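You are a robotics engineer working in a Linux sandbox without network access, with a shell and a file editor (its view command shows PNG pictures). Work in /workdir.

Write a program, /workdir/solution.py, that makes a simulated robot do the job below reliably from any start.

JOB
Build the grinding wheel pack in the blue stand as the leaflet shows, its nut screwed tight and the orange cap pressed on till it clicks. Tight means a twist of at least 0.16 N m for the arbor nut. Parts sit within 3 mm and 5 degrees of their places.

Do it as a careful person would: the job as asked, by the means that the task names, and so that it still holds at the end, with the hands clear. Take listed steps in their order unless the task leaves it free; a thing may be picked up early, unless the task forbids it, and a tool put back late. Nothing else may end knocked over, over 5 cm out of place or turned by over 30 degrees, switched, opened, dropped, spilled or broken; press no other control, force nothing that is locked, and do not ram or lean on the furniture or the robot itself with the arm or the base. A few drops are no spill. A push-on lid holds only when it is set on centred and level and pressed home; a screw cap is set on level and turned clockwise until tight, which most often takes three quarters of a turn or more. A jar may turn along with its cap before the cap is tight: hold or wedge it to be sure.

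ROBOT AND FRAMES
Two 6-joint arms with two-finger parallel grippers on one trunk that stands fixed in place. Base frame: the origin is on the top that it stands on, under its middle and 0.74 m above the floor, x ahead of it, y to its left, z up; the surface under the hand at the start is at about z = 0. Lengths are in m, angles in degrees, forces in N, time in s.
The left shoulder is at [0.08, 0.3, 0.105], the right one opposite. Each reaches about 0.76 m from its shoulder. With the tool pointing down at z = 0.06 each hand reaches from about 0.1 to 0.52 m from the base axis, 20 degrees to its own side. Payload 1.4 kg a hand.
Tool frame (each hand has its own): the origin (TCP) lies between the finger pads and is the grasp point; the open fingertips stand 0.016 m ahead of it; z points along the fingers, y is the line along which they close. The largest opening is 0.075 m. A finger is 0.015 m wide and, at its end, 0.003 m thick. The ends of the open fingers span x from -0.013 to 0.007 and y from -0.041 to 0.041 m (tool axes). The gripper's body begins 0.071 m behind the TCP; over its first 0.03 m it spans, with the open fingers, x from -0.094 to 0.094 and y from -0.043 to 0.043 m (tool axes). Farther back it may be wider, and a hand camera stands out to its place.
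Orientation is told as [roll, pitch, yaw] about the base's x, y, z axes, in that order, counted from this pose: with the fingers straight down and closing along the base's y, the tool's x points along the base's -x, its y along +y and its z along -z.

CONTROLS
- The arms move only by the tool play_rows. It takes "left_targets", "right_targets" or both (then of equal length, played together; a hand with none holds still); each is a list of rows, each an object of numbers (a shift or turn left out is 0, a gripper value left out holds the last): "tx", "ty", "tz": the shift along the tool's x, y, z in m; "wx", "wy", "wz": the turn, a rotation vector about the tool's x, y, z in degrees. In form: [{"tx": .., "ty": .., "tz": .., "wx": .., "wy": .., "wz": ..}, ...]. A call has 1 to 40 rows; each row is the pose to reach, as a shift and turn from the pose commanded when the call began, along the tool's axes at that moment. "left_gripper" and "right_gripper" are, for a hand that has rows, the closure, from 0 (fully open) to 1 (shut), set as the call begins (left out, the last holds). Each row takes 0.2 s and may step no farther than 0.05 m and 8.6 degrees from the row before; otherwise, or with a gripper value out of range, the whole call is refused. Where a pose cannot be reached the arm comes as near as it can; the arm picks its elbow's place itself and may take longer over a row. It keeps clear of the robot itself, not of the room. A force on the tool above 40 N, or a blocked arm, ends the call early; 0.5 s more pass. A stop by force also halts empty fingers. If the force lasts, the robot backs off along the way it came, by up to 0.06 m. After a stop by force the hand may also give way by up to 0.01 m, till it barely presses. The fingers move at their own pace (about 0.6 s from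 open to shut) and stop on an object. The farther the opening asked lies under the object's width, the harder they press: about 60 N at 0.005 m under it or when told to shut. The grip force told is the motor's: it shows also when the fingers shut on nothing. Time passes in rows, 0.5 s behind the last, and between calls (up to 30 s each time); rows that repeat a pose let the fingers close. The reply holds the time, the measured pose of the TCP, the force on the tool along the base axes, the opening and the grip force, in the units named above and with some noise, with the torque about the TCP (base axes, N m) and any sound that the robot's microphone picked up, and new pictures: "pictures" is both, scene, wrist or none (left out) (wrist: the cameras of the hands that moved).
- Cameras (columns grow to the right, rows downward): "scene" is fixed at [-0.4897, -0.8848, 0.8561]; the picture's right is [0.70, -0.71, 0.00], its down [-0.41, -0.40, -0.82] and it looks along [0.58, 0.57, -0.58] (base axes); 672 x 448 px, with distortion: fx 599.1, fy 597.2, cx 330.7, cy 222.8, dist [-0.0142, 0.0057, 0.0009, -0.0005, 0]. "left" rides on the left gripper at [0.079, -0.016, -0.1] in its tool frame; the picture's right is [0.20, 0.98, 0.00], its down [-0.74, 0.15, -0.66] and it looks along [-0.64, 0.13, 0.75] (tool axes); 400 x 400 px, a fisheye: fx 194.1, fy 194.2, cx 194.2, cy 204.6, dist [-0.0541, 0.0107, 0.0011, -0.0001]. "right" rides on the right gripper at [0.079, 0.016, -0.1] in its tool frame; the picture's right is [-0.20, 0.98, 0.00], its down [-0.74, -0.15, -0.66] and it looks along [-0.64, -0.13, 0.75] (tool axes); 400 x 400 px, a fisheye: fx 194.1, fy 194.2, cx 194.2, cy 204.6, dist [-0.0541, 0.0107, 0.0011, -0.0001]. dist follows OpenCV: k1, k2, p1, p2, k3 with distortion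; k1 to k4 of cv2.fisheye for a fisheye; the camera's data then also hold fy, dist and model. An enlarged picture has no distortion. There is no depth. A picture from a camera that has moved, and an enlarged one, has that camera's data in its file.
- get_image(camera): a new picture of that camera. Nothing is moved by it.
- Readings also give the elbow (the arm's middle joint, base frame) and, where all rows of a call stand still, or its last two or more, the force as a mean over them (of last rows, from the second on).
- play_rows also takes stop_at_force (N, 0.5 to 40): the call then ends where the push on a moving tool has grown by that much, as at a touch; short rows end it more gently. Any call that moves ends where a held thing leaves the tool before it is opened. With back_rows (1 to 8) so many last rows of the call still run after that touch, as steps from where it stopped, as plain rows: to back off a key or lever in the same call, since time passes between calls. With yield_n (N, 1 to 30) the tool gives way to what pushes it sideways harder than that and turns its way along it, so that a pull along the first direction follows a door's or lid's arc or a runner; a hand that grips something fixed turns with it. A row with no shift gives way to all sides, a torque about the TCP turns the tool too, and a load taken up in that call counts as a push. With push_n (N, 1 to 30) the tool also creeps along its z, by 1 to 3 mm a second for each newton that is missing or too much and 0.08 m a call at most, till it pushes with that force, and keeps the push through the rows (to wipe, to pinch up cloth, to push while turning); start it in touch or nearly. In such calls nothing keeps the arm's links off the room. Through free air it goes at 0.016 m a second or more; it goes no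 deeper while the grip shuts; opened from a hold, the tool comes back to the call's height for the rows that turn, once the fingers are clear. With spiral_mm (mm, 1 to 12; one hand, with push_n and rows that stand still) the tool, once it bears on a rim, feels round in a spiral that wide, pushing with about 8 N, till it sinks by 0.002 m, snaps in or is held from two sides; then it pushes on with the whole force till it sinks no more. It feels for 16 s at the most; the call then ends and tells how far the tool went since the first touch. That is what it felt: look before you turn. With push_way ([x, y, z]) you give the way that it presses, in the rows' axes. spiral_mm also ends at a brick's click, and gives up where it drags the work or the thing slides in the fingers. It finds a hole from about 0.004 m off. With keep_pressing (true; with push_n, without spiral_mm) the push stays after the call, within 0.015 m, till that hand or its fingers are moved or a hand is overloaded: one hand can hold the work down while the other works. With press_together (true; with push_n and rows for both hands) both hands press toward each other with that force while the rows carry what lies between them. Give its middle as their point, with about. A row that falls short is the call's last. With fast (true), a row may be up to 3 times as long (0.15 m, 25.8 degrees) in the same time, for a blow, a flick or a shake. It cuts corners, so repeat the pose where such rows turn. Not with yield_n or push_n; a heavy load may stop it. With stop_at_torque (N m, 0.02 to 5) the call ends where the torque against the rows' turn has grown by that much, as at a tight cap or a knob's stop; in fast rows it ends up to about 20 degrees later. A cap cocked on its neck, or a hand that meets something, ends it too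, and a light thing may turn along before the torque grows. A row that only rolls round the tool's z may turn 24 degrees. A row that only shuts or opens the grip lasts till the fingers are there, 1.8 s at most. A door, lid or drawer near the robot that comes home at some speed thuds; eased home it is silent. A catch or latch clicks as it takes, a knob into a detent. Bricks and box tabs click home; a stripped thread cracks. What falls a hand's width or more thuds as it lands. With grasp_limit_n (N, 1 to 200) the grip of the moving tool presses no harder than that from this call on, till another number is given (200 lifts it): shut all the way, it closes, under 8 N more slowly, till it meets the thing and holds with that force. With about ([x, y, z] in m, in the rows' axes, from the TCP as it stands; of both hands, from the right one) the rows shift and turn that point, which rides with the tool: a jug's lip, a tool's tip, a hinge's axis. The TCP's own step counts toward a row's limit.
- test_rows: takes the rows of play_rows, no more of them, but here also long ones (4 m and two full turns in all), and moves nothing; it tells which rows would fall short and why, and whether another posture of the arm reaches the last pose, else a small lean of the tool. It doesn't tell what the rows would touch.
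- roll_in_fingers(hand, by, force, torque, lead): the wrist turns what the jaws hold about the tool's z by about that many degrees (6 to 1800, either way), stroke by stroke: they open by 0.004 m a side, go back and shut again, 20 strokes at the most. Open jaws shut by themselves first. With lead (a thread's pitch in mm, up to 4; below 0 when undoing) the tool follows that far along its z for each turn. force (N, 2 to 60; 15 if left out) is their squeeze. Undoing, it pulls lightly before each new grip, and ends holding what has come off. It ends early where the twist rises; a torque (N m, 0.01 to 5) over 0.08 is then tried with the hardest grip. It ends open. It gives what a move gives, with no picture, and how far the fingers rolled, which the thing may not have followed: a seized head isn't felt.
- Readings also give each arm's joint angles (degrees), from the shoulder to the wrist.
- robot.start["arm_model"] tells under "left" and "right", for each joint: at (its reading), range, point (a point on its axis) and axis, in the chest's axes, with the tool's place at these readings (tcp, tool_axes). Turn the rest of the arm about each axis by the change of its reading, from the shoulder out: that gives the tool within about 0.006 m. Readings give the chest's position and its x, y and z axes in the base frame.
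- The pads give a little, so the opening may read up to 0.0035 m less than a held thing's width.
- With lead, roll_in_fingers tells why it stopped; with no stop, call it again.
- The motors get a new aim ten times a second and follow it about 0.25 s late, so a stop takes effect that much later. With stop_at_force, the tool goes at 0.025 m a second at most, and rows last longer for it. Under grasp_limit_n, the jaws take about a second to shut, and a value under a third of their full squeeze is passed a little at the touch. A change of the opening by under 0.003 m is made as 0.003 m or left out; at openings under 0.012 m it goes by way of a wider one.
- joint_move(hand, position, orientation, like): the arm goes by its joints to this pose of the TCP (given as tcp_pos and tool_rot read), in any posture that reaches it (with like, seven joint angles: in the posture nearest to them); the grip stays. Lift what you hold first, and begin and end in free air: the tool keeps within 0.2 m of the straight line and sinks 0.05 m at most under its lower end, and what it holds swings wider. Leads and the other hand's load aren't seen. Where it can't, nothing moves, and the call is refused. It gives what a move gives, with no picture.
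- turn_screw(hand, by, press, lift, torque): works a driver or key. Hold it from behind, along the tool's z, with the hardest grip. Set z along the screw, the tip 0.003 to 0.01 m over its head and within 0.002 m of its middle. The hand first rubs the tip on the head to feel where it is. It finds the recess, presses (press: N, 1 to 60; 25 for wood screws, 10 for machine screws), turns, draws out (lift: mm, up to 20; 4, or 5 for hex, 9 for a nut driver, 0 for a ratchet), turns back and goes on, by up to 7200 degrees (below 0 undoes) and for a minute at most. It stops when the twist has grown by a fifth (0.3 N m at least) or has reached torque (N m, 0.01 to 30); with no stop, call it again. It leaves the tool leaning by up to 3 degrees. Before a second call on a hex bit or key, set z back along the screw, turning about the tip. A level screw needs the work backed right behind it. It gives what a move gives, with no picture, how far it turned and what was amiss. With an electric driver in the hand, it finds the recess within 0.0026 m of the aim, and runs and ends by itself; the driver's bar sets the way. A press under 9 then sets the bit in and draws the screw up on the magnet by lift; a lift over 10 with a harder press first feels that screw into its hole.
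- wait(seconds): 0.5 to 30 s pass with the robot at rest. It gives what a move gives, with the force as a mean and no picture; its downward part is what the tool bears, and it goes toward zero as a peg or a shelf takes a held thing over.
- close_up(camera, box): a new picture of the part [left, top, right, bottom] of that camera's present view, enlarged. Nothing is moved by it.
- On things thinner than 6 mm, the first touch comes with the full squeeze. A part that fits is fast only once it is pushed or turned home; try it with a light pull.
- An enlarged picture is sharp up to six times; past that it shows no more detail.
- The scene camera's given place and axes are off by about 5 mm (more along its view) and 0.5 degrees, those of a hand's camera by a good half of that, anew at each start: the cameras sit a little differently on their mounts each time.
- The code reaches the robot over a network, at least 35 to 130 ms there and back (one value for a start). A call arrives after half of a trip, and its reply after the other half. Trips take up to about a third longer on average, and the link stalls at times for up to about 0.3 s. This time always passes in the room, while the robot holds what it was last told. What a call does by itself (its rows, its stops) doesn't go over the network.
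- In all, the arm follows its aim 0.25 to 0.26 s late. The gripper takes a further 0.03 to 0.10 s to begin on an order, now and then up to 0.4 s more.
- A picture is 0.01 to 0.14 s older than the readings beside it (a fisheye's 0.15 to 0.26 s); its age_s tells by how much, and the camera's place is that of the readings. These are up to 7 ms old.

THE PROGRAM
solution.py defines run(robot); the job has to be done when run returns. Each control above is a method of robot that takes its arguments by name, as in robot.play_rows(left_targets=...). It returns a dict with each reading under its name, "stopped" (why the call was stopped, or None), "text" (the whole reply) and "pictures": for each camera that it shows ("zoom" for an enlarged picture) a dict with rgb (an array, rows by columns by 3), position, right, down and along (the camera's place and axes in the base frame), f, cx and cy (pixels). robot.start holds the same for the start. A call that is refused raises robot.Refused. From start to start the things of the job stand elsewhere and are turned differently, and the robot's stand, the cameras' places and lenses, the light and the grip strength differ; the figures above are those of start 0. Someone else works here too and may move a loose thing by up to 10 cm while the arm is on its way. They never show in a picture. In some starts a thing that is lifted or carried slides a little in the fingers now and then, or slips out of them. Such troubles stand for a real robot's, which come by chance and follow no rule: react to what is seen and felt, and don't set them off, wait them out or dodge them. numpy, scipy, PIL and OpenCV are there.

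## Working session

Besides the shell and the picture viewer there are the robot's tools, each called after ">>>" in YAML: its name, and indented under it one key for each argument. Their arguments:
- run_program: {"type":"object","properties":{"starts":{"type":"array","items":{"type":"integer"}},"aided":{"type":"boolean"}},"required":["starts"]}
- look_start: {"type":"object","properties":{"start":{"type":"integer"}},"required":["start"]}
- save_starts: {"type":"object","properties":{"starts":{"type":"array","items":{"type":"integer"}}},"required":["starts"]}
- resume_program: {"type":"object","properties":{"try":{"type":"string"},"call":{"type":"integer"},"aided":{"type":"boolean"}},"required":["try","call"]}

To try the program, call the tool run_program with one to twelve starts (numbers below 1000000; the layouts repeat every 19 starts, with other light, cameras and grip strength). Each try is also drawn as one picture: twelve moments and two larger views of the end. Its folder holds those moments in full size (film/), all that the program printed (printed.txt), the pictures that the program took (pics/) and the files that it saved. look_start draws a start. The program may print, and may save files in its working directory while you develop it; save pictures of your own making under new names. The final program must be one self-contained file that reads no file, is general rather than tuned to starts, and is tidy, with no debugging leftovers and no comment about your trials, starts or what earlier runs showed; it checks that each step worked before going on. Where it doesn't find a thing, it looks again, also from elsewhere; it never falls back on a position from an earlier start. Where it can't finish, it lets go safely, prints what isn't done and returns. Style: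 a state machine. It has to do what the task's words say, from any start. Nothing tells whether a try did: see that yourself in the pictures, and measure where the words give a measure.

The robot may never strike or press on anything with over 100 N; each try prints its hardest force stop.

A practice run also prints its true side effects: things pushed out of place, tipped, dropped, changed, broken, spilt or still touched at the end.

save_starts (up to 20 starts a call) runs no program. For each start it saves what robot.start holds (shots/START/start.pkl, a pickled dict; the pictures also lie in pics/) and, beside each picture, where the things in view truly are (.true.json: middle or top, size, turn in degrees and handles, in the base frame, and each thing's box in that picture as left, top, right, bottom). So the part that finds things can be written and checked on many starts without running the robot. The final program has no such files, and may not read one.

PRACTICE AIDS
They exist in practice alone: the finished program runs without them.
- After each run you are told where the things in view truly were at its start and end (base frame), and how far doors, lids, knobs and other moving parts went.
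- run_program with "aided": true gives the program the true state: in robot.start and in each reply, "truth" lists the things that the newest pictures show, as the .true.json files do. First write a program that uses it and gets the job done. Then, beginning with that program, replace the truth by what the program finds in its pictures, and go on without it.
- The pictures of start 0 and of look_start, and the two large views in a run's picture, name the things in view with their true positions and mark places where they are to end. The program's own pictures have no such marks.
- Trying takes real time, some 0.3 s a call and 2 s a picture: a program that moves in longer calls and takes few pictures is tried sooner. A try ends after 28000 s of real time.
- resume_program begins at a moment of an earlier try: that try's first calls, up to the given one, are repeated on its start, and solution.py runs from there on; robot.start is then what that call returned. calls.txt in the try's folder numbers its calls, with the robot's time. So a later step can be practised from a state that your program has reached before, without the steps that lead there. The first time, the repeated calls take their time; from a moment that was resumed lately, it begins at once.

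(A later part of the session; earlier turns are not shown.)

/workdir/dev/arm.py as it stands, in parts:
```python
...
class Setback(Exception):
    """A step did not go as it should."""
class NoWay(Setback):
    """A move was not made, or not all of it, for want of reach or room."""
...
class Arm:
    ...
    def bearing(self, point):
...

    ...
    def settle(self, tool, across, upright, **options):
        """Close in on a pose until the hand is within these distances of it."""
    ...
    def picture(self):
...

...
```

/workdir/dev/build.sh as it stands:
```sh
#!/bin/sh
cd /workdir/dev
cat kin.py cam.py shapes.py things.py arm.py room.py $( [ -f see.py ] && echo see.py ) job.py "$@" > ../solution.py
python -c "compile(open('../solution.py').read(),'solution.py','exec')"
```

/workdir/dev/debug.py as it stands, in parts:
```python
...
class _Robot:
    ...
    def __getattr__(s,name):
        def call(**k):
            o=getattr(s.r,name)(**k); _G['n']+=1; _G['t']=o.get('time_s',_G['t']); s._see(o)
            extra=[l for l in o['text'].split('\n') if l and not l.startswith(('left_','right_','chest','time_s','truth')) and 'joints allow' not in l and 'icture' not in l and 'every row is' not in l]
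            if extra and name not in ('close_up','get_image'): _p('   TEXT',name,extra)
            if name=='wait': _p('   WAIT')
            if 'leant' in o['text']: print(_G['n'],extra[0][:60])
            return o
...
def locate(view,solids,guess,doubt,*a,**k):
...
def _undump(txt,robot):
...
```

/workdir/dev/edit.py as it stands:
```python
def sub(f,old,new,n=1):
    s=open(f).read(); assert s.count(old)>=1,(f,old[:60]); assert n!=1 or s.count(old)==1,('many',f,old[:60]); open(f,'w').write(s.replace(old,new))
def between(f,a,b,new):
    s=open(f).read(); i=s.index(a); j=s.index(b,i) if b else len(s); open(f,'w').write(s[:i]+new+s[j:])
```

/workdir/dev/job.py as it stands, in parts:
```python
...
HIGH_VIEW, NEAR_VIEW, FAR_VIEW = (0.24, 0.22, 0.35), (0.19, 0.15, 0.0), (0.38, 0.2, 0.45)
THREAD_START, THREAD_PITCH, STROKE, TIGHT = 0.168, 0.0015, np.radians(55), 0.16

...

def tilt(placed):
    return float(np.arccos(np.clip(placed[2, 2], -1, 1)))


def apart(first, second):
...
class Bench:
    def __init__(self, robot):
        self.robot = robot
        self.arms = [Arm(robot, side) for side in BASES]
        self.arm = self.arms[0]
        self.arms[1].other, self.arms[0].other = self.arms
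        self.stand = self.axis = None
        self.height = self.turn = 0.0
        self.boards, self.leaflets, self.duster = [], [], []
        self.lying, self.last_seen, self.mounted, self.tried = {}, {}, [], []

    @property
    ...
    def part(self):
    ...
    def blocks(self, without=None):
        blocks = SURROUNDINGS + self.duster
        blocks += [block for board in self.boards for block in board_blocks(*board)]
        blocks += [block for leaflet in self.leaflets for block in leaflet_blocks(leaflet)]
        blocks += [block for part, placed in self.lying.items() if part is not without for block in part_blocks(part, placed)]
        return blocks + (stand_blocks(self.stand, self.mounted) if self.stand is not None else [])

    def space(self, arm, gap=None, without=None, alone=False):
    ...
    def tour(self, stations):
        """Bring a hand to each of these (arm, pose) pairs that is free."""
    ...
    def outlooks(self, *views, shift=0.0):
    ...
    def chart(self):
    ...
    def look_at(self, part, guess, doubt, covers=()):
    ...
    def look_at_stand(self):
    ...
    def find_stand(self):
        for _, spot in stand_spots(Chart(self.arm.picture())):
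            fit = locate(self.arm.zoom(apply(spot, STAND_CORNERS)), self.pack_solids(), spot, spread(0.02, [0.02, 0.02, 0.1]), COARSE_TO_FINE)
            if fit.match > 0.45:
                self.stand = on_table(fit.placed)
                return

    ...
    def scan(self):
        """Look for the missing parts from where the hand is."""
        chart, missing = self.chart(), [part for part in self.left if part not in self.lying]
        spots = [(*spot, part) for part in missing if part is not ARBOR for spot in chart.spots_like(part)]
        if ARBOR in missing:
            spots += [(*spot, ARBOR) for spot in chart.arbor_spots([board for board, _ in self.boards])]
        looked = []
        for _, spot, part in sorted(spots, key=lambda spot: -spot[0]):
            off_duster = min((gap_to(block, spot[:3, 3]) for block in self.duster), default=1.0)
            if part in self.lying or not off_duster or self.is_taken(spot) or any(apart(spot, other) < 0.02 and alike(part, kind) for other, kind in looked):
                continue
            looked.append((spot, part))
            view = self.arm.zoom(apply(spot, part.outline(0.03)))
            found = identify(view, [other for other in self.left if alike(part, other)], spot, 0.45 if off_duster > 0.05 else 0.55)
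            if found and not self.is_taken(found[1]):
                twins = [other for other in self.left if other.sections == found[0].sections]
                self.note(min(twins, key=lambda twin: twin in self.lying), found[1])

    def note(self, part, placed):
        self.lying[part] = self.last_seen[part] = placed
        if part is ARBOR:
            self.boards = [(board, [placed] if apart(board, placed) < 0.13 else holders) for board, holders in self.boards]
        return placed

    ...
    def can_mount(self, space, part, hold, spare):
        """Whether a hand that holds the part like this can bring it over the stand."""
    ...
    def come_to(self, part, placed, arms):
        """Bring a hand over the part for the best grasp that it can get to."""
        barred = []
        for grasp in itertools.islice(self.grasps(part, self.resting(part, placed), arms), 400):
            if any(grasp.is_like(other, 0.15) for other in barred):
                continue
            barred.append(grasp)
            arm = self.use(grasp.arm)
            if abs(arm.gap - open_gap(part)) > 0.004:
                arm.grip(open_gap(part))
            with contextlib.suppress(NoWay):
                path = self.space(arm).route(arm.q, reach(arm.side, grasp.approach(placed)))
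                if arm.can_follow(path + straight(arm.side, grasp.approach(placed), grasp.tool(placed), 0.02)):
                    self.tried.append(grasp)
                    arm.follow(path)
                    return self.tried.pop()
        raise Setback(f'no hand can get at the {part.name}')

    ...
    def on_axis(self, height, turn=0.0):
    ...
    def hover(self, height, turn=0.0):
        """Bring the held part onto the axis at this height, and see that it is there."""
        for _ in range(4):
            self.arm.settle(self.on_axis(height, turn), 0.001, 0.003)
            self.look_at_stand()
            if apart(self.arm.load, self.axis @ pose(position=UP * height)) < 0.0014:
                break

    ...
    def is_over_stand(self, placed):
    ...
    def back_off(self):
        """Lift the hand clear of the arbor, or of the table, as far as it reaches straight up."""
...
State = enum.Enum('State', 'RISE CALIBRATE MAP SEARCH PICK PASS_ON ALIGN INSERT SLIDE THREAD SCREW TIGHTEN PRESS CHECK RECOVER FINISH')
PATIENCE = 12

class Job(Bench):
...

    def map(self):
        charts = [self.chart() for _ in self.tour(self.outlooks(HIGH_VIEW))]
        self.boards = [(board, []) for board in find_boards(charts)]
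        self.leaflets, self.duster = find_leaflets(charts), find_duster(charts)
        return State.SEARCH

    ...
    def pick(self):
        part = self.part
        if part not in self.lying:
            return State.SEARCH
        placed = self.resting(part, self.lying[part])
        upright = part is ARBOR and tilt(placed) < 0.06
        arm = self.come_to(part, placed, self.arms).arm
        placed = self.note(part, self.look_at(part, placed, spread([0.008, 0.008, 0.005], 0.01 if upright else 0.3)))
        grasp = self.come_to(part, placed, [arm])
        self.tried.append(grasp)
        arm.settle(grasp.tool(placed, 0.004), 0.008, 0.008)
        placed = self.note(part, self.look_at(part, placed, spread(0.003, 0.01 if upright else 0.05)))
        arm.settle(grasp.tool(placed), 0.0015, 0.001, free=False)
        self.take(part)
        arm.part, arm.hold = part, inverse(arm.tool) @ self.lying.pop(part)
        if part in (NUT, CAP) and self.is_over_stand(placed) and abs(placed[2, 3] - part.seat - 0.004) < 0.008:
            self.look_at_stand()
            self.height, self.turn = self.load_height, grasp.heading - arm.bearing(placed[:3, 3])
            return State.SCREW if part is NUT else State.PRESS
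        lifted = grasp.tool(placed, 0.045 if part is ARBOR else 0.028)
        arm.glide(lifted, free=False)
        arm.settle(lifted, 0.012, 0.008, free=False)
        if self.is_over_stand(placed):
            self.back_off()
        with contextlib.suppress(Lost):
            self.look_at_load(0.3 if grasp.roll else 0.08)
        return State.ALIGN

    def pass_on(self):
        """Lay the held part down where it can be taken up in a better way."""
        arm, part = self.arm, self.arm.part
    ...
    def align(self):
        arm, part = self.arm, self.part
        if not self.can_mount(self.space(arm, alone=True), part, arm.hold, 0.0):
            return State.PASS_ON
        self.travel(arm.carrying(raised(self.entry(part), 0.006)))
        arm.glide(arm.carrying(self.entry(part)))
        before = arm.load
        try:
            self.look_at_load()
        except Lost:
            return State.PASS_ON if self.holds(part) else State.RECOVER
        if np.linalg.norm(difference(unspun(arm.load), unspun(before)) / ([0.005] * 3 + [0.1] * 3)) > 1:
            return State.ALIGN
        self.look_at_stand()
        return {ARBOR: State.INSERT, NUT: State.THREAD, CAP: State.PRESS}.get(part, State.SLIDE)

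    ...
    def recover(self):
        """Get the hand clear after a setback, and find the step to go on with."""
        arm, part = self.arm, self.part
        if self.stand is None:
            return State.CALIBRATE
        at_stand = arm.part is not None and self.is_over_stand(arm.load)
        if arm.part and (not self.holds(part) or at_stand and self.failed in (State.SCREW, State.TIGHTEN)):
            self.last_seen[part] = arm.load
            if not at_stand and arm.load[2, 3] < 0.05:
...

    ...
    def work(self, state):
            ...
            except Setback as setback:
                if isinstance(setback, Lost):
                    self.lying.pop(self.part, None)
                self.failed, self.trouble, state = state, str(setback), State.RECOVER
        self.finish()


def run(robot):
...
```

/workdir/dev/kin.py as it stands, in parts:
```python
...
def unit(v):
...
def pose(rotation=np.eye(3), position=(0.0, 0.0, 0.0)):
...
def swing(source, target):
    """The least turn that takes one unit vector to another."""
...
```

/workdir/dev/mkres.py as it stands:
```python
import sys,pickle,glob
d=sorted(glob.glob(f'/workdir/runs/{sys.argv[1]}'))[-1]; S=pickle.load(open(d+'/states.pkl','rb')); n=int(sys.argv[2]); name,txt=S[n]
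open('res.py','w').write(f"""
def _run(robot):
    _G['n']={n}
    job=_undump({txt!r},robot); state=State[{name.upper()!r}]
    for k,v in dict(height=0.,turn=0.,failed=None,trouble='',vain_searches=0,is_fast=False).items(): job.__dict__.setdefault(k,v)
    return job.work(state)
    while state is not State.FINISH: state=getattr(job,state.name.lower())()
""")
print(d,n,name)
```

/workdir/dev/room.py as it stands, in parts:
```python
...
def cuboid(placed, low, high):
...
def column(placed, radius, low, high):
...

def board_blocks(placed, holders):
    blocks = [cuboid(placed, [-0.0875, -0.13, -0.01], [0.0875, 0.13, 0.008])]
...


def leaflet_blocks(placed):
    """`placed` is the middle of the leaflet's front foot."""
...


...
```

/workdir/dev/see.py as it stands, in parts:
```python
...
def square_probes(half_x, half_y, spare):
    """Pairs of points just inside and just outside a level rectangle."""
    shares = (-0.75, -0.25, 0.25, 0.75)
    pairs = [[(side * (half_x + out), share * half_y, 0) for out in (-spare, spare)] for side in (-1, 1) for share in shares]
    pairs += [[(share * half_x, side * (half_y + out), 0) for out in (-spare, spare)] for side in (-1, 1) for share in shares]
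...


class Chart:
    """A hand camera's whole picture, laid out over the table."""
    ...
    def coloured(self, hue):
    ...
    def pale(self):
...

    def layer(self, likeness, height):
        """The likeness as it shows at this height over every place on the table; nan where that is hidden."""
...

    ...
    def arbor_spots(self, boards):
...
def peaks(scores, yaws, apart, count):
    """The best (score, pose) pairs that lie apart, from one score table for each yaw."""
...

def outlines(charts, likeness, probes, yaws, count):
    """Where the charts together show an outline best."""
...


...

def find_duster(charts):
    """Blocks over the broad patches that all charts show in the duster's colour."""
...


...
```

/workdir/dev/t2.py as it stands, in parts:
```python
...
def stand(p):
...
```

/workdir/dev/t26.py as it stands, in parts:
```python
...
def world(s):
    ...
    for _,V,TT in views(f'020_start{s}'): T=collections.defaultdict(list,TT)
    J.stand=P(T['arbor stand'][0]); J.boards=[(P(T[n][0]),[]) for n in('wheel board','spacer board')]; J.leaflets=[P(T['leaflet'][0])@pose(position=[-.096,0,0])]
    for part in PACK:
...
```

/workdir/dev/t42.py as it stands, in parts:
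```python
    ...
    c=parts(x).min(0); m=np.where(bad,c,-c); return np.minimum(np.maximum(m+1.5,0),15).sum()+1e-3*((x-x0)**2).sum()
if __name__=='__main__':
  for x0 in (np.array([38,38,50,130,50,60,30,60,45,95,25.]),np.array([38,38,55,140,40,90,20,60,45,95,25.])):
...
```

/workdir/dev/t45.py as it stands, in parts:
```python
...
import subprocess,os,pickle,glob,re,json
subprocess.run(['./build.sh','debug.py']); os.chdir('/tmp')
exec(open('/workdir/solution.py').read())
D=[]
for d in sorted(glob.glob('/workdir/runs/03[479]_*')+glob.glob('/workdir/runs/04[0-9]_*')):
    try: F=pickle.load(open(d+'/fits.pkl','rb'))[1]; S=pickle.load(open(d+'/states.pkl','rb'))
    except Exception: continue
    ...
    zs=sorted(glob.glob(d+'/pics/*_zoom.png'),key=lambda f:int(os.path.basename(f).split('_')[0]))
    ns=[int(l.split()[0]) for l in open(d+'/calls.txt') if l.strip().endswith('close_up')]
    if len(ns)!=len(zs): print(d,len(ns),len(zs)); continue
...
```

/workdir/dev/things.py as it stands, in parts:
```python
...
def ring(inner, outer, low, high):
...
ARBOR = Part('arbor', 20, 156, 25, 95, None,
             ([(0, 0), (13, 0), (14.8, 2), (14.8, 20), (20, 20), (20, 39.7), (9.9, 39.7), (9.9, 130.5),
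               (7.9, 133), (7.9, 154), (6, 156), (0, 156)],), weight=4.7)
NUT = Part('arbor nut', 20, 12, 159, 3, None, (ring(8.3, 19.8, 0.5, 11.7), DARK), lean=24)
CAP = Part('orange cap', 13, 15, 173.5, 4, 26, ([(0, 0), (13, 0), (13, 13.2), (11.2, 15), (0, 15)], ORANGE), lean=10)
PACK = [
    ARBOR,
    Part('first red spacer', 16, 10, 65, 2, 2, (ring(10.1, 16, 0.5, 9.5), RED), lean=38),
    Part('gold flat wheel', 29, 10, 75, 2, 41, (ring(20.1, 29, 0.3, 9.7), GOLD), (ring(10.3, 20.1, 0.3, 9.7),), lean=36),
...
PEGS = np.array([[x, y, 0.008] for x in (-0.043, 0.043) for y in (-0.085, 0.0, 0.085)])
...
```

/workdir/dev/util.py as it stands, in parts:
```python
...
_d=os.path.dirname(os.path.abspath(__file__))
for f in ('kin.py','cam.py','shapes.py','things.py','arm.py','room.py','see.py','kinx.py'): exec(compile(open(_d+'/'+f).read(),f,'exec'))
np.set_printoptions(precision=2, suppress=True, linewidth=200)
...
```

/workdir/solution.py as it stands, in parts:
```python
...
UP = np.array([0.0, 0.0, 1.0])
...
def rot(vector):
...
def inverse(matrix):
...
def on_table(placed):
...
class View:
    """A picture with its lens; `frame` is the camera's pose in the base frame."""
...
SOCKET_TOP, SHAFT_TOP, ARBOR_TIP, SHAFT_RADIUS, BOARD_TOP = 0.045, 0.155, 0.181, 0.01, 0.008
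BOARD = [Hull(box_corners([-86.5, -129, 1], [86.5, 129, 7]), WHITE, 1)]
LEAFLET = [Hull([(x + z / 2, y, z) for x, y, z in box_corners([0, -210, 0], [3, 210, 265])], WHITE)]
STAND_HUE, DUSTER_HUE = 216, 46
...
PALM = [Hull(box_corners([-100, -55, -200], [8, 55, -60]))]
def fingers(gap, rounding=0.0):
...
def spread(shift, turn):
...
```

View /tmp/a.png

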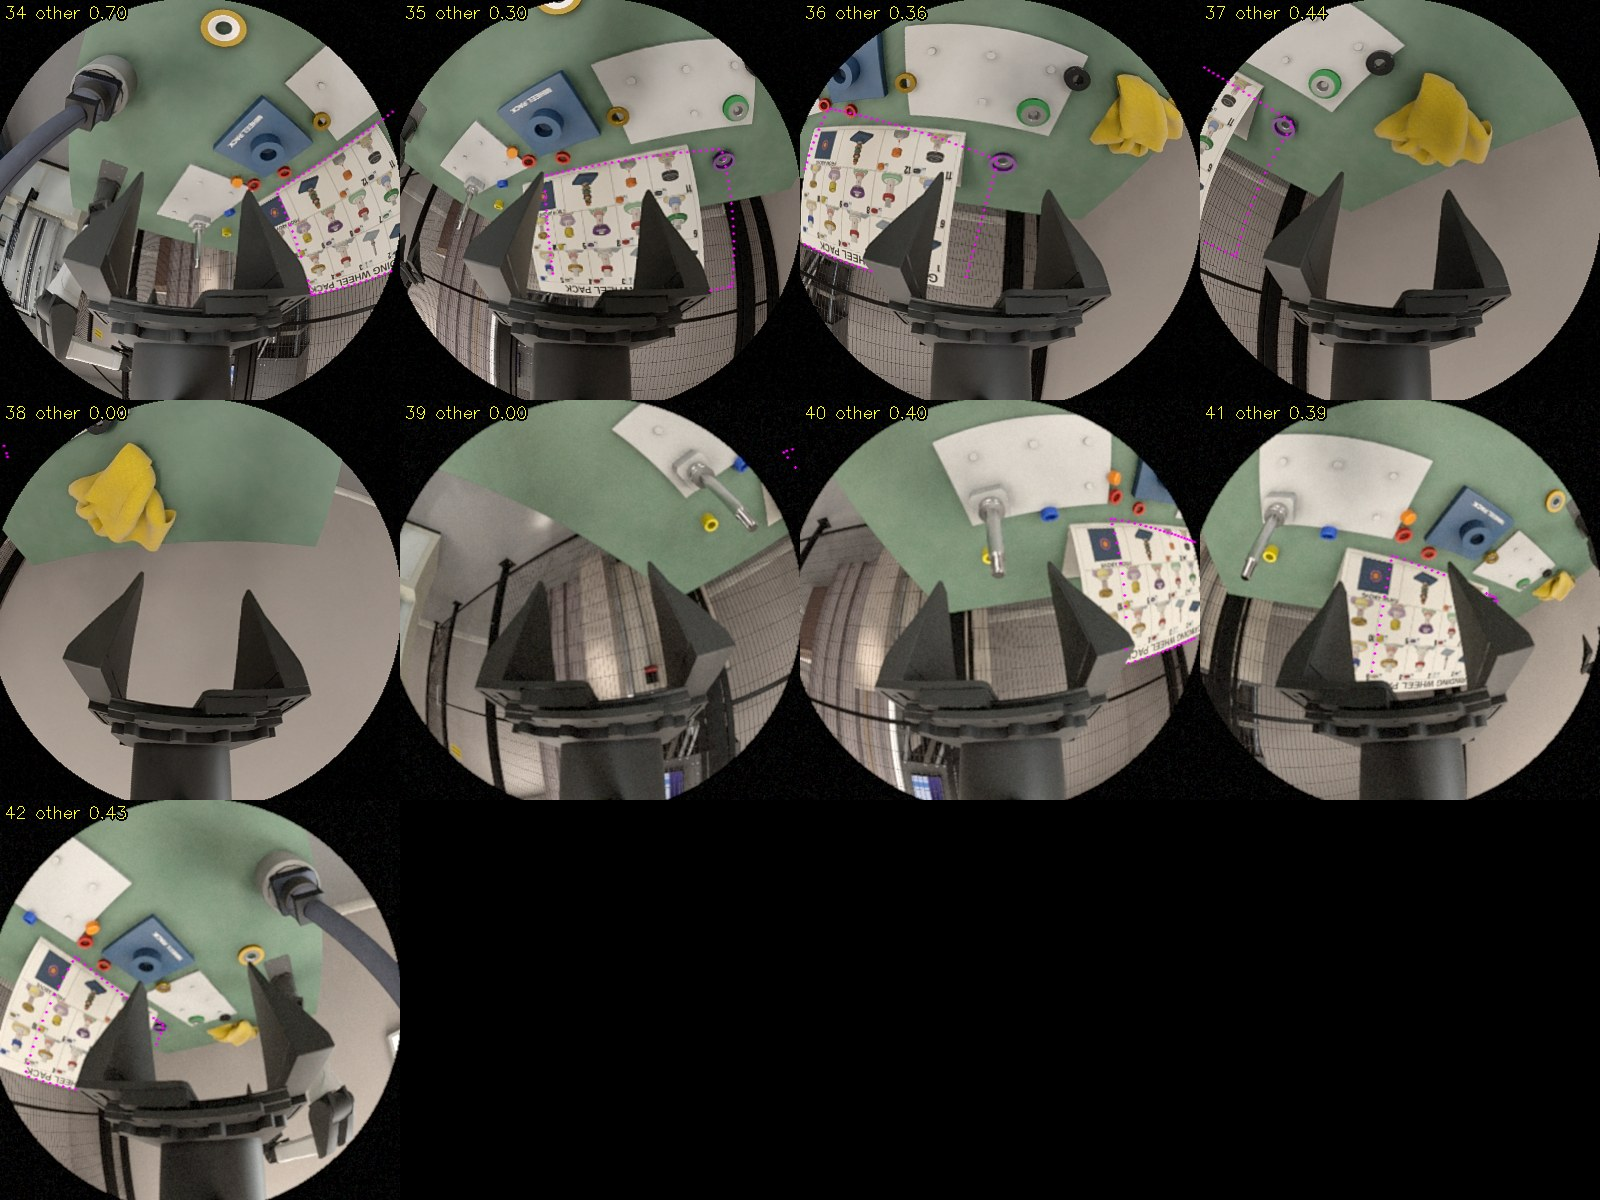

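```bash
cd /workdir/dev; cat > t49.py <<'E'
# map harness: boards and leaflet against truth
import subprocess,os,pickle,glob,re,json,time,sys
from PIL import Image
import multiprocessing as mp
subprocess.run(['./build.sh','debug.py']); os.chdir('/tmp')
exec(open('/workdir/solution.py').read()); locate=_locate; cv2.setNumThreads(1)
def load(f):
    p=json.load(open(f.replace('.png','.json'))); p['rgb']=np.asarray(Image.open(f).convert('RGB')); return View(p)
def charts_of(d):
    F=[f for f in pickle.load(open(d+'/fits.pkl','rb'))[1] if f['name']=='other']; g=F[-1]['guess']; F={f['n']:f for f in F[4:]}
    S=pickle.load(open(d+'/states.pkl','rb')); job=_undump(S[max(S)][1],None); mounts={a.side:a.mount for a in job.arms}
    zs=sorted(glob.glob(d+'/pics/*_left.png')+glob.glob(d+'/pics/*_right.png'),key=lambda f:int(os.path.basename(f).split('_')[0]))[2:]
    pic=dict(zip([int(l.split()[0]) for l in open(d+'/calls.txt') if l.strip().endswith('get_image')],zs)); C=[]
    for n,f in F.items():
        if n not in pic: continue
        v=load(pic[n]); v.frame=f['frame']; v.covers=[(fingers(.075,1.)+PALM,inverse(mounts[pic[n].split('_')[-1][:-4]]))]; C.append(Chart(v))
    T={t['name']:t for f in glob.glob('/workdir/shots/%d/pics/*.true.json'%(int(d.split('start')[1])%19)) for t in (lambda j:j if isinstance(j,list) else j['things'])(json.load(open(f)))}
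    return C,T
def one(d):
    C,T=charts_of(d); t=time.process_time()
    L=find_leaflets(C); B=find_boards(C); t=time.process_time()-t
    yaw=lambda p,t:(np.degrees(np.arctan2(p[1,0],p[0,0]))-t['yaw'])%180-90
    s='L'+' '.join('%.0f,%.0f/%.0f'%(*((l[:2,3]+.095*l[:2,0]-T['leaflet']['centre'][:2])*1000),yaw(l,T['leaflet'])) for l in L)
    for b in B:
        u=min((T[n] for n in('wheel board','spacer board') if n in T),key=lambda u:np.linalg.norm(b[:2,3]-u['centre'][:2])); s+=' B%.0f/%.0f'%(1000*np.linalg.norm(b[:2,3]-u['centre'][:2]),yaw(b,u))
    return d.split('start')[1]+': '+s+' %.0fs'%t
if __name__=='__main__':
    with mp.Pool(2) as p: print(' | '.join(p.map(one,sorted(sum([glob.glob('/workdir/runs/'+a) for a in sys.argv[1:]],[])))))
E
python - <<'E'
from edit import *
sub('see.py',"    shares = (-0.75, -0.25, 0.25, 0.75)\n","    shares = np.linspace(-0.85, 0.85, 6)\n")
between('see.py',"def outlines(","def find_duster",'''def outlines(charts, likeness, probes, yaws, apart, count):
    """Where the charts together show an outline best."""
    yaws = np.radians(yaws)
    scores = [sum(chart.scores(likeness(chart), probes @ rot(UP * yaw).T) for chart in charts) for yaw in yaws]
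    return [placed for _, placed in peaks(scores, yaws, apart, count)]


def stand_spots(chart):
    probes = square_probes(0.07, 0.07, 0.014) + UP * 0.01
    return outlines([chart], lambda chart: chart.coloured(STAND_HUE), probes, range(-40, 50, 10), 0.2, 2)


def joint_fit(charts, solids, guess):
    """A thing's pose on the table, from the chart that tells most about it, and how well it matches in all of them."""
    fits = [locate(chart.view, solids, guess, spread([0.008, 0.008, 0.001], [0.003, 0.003, 0.1]), (4, 3, 2, 1)) for chart in charts]
    weights = np.array([np.linalg.det(fit.information[:2, :2]) ** 0.5 for fit in fits])
    matches = np.array([fit.match for fit in fits])
    return on_table(fits[np.argmax(weights * matches ** 6)].placed), np.average(matches, weights=weights)


def find_boards(charts):
    probes = square_probes(0.0875, 0.13, 0.016) + UP * BOARD_TOP
    fits = [joint_fit(charts, BOARD, guess) for guess in outlines(charts, Chart.pale, probes, range(-90, 90, 15), 0.2, 2)]
    return [placed for placed, match in fits if match > 0.4]


def find_leaflets(charts):
    probes = (square_probes(0.148, 0.21, 0.02) + [0.148, 0, 0]) @ rot([0, -np.arctan(2), 0]).T
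    fits = [joint_fit(charts, LEAFLET, guess) for guess in outlines(charts, Chart.paper, probes, range(-24, 25, 6), 0.05, 3)]
    placed, match = max(fits, key=lambda fit: fit[1])
    return [placed] if match > 0.4 else []


''')
sub('see.py',"""    def layer(self""","""    def paper(self):
        return cv2.morphologyEx(self.pale(), cv2.MORPH_CLOSE, np.ones((9, 9)))

    def layer(self""")
sub('job.py',"for _, spot in stand_spots(","for spot in stand_spots(",2)
E
time OMP_NUM_THREADS=1 python t49.py '03[479]_*'
```

```text
0: L3,11/1 B8/2 B9/2 9s | 1: L-3,-11/-2 B6/-1 B11/-1 9s | 10: L-12,-3/-1 B18/-0 B12/-0 9s | 11: L13,-11/-2 B15/-1 B8/-1 9s | 2: L-5,9/2 B15/1 B2/2 9s | 4: L-14,-6/-0 B14/-1 B19/-0 9s | 5: L4,-12/-1 B8/-1 B9/-2 9s | 6: L-6,5/1 B5/1 B10/1 9s | 7: L-1,-18/-2 B11/-2 B13/-1 9s | 8: L8,-5/-1 B8/-1 B13/-1 9s | 12: L-6,0/-0 B4/0 B5/-0 9s | 13: L-0,-14/-1 B9/-1 B12/-1 9s | 14: L-8,-3/0 B9/-0 B13/1 9s | 17: L-3,10/1 B9/1 B5/1 10s | 22: L2,12/2 B10/1 B6/2 9s | 24: L4,-11/-1 B8/-1 B7/-1 10s | 28: L5,-1/-0 B4/0 B6/0 10s | 30: L12,-13/-2 B17/-1 B9/-1 9s | 22: L-1,12/1 B10/1 B7/2 9s | 24: L4,-11/-1 B9/-1 B10/-2 9s | 28: L5,-0/-0 B4/0 B5/0 10s | 31: L-9,-2/-1 B6/-0 B7/0 9s | 32: L0,-14/-1 B12/-1 B9/-1 9s | 33: L-9,-4/0 B9/-0 B14/1 9s | 34: L4,-7/-1 B10/-1 B4/-1 10s | 35: L-8,8/1 B15/1 B8/1 9s | 36: L-4,10/1 B10/1 B6/1 10s | 37: L-9,1/-0 B9/0 B12/0 10s | 38: L3,13/1 B8/2 B8/2 9s | 39: L-3,-9/-2 B5/-1 B10/-1 9s
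real	2m34.948s
user	4m23.775s
sys	0m23.150s
```

```bash
cd /workdir/dev; python - <<'E'
from edit import *
s=open('things.py').read(); s=s.replace("ring(10.1, 16, ","ring(10.1, 16.1, ").replace("[(0, 0), (13, 0), (13, 13.2), (11.2, 15), (0, 15)]","[(0, 0), (12.9, 0), (12.9, 13.2), (11.1, 15), (0, 15)]"); open('things.py','w').write(s)
# boards and holder
between('room.py',"def board_blocks","def leaflet_blocks",'''def board_blocks(placed):
    pegs = [column(placed @ pose(position=peg), 0.01, -0.01, 0.005) for peg in PEGS]
    return [cuboid(placed, [-0.0875, -0.13, -0.01], [0.0875, 0.13, BOARD_TOP]), *pegs]


def holder_block(board, arbor):
    return cuboid(pose(board[:3, :3], arbor[:3, 3] * [1, 1, 0]), [-0.03, -0.03, 0], [0.03, 0.03, 0.029])


''')
sub('job.py',"self.boards, self.leaflets, self.duster = [], [], []","self.boards, self.leaflets, self.duster, self.holder = [], [], [], []")
sub('job.py',"SURROUNDINGS + self.duster\n","SURROUNDINGS + self.duster + self.holder\n")
sub('job.py',"board_blocks(*board)","board_blocks(board)")
sub('job.py',"chart.arbor_spots([board for board, _ in self.boards])","chart.arbor_spots(self.boards)")
sub('job.py',"""        if part is ARBOR:
            self.boards = [(board, [placed] if apart(board, placed) < 0.13 else holders) for board, holders in self.boards]
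""","""        if part is ARBOR and tilt(placed) < 0.1:
            self.holder = [holder_block(board, placed) for board in self.boards if apart(board, placed) < 0.11] or self.holder
""")
sub('job.py',"for board, _ in self.boards","for board in self.boards",2)
sub('job.py',"""        self.boards = [(board, []) for board in find_boards(charts)]
        self.leaflets, self.duster = find_leaflets(charts), find_duster(charts)
""","""        self.boards, self.leaflets, self.duster = find_boards(charts), find_leaflets(charts), find_duster(charts)
""")
sub('job.py',"""    def map(self):
        charts""","""    def map(self):
        charts""")
sub('job.py',"charts = [self.chart() for _ in self.tour(self.outlooks(HIGH_VIEW))]","charts = [Chart(arm.picture()) for arm in self.tour(self.outlooks(HIGH_VIEW))]")
sub('job.py',"""        raise Setback(f'no hand can get at the {part.name}')""","""        raise NoWay(f'no hand can get at the {part.name}')""")
# centred guess
sub('job.py',"""        arm = self.arm
        try:
            placed = self.look_at(arm.part, arm.load, spread(0.003, turn))
        except Lost:
            placed = self.look_at(arm.part, arm.load, spread(0.007, 0.3))
""","""        arm = self.arm
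        guess = arm.tool @ centred(arm.part, arm.hold)
        try:
            placed = self.look_at(arm.part, guess, spread(0.003, turn))
        except Lost:
            placed = self.look_at(arm.part, guess, spread(0.007, 0.3))
""")
sub('job.py','''def tilt(placed):''','''def centred(part, hold):
    """The part's pose in the hand once the fingers have drawn it square to their middle."""
    pinch = pose(position=UP * max(part.pinch, part.height / 2))
    held, flat = hold @ pinch, np.array([1, 0, 1])
    return pose(swing(held[:3, 2], unit(held[:3, 2] * flat)) @ held[:3, :3], held[:3, 3] * flat) @ inverse(pinch)


def tilt(placed):''')
# aim shifts
sub('job.py',"THREAD_START, THREAD_PITCH,","""# Where to aim beside the axis (ahead of the hand, to its left), by how often the part has caught.
AIMS = np.array([(-0.5, 0), (-1, 0), (-3, 0), (2.5, 0), (-0.5, 0), (-1, 2.5), (-1, -2.5), (-5.5, 0), (4.5, 0)]) / 1000
THREAD_START, THREAD_PITCH,""")
sub('job.py',"""        for _ in range(4):
            self.arm.settle(self.on_axis(height, turn), 0.001, 0.003)
            self.look_at_stand()
            if apart(self.arm.load,""","""        arm = self.arm
        aim = rot(UP * (arm.bearing(self.stand[:3, 3]) + turn))[:, :2] @ AIMS[self.catches]
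        arm.hold = inverse(arm.tool) @ pose(position=-aim) @ arm.load
        for _ in range(4):
            arm.settle(self.on_axis(height, turn), 0.001, 0.003)
            self.look_at_stand()
            if apart(arm.load,""")
sub('job.py',"        self.height = self.turn = 0.0\n","        self.height, self.turn, self.catches = 0.0, 0.0, 0\n")
sub('job.py',"        if not self.can_mount(self.space(arm, alone=True), part, arm.hold, 0.0):","        if self.catches >= len(AIMS) or not self.can_mount(self.space(arm, alone=True), part, arm.hold, 0.0):")
sub('job.py',"        arm.part, arm.hold = part, inverse(arm.tool) @ self.lying.pop(part)\n","        arm.part, arm.hold, self.catches = part, inverse(arm.tool) @ self.lying.pop(part), 0\n")
sub('job.py',"""        at_stand = arm.part is not None and self.is_over_stand(arm.load)
""","""        at_stand = arm.part is not None and self.is_over_stand(arm.load)
        self.catches += self.failed in (State.INSERT, State.SLIDE, State.THREAD, State.PRESS)
""")
sub('job.py',"""        self.back_off()
        return State.ALIGN if arm.part else State.CHECK if at_stand else State.PICK
""","""        self.back_off()
        if arm.part or at_stand:
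            return State.ALIGN if arm.part else State.CHECK
        if isinstance(self.trouble, (Lost, NoWay)):
            self.lying.pop(part, None)
        return State.MAP if isinstance(self.trouble, NoWay) else State.PICK
""")
sub('job.py',"""                if isinstance(setback, Lost):
                    self.lying.pop(self.part, None)
                self.failed, self.trouble, state = state, str(setback), State.RECOVER""","""                self.failed, self.trouble, state = state, setback, State.RECOVER""")
sub('job.py',"PATIENCE = 12","PATIENCE = 24")
E
grep -n "boards" t26.py; sed -i 's/catches=0,//; s/dict(height=0.,/dict(catches=0,height=0.,/' mkres.py; cat t26.py | cut -c1-220
```

```text
10:    J.stand=P(T['arbor stand'][0]); J.boards=[(P(T[n][0]),[]) for n in('wheel board','spacer board')]; J.leaflets=[P(T['leaflet'][0])@pose(position=[-.096,0,0])]
15:        sp=Space('left',[b for bd in J.boards for b in board_blocks(*bd)]+stand_blocks(J.stand,[])+SURROUNDINGS[:1],None)
from t15 import *
exec(compile(open('job.py').read(),'job.py','exec'))
from t21 import TN,P
class R: pass
def world(s):
    r=R(); r.start=pickle.load(open(f'../shots/{s}/start.pkl','rb')); J=Job(r); T=collections.defaultdict(list)
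    for t in truth(s)+(truth(19) if s==0 else []):
        if all(t['centre']!=u['centre'] for u in T[t['name']]): T[t['name']].append(t)
    for _,V,TT in views(f'020_start{s}'): T=collections.defaultdict(list,TT)
    J.stand=P(T['arbor stand'][0]); J.boards=[(P(T[n][0]),[]) for n in('wheel board','spacer board')]; J.leaflets=[P(T['leaflet'][0])@pose(position=[-.096,0,0])]
    for part in PACK:
        ts=T[TN.get(part.name,part.name)]
        if len(ts)<1+('second' in part.name): continue
        t=ts['second' in part.name]; c=np.array(t['centre']); best=None
        sp=Space('left',[b for bd in J.boards for b in board_blocks(*bd)]+stand_blocks(J.stand,[])+SURROUNDINGS[:1],None)
        rim=np.column_stack([level(np.arange(36)*np.pi/18)*part.radius,np.zeros(36)]); rim=np.concatenate([rim,rim*.8,rim*.65])
        for a in np.arange(36)*np.pi/18 if t['tilt']>1 else [0.]:
            Rm=rot(level(a)*np.radians(t['tilt'])); pl=pose(Rm,c-Rm[:,2]*part.height/2); d=sum(min(0,sp.distance(b[None])) for b in move_balls(pl,rim))
            if best is None or d>best[0]: best=(d,pl)
        J.note(part,best[1])
    return J
if __name__=='__main__':
  for s in map(int,sys.argv[1:]) if sys.argv[1:] else range(19):
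    J=world(s); o=[]; t0=time.time()
    for part in PACK:
        if part in J.lying:
            pl=J.lying[part]; tl=np.degrees(np.arccos(pl[2,2]))
            try:
                g=next(J.grasps(part,J.resting(part,pl),J.arms)); sp=J.space(g.arm,open_gap(part),alone=True); sp.route(ik(g.arm.side,station(g.arm,0.,.23,.25,.5)),ik(g.arm.side,g.approach(pl))); turn=np.degrees(g.headin
                mounts=round(np.degrees(g.lean)) in J.leans(g.arm,part)
                if not mounts or g.roll or g.lift or abs(turn)>45 or abs(np.degrees(g.lean)-part.lean)>12: o.append('%s(%.2f,%.2f t%.0f): %s T%.0f L%.0f +%.0f%s'%(part.name.split()[-2:][0][:4],*pl[:2,3],tl,g.arm.side[0],
            except (Setback,StopIteration): o.append('%s(%.2f,%.2f t%.0f): FAIL'%(part.name,*pl[:2,3],tl))
            del J.lying[part]
        J.mounted.append(part)
    print(s,'; '.join(o),'%.0fs'%(time.time()-t0))
```

```bash
cd /workdir/dev; sed -i 's/J.boards=\[(P(T\[n\]\[0\]),\[\]) for/J.boards=[P(T[n][0]) for/; s/board_blocks(\*bd)/board_blocks(bd)/' t26.py; ./build.sh debug.py; python t26.py 3 17 | cut -c1-200; cp ../solution.py ../dev/solution_040.py
```

```text
3 cup(0.17,0.34 t0): l T30 L16 +0 roll0.12 3s
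17 cup(0.50,0.33 t0): l T-60 L30 +0 2s
```

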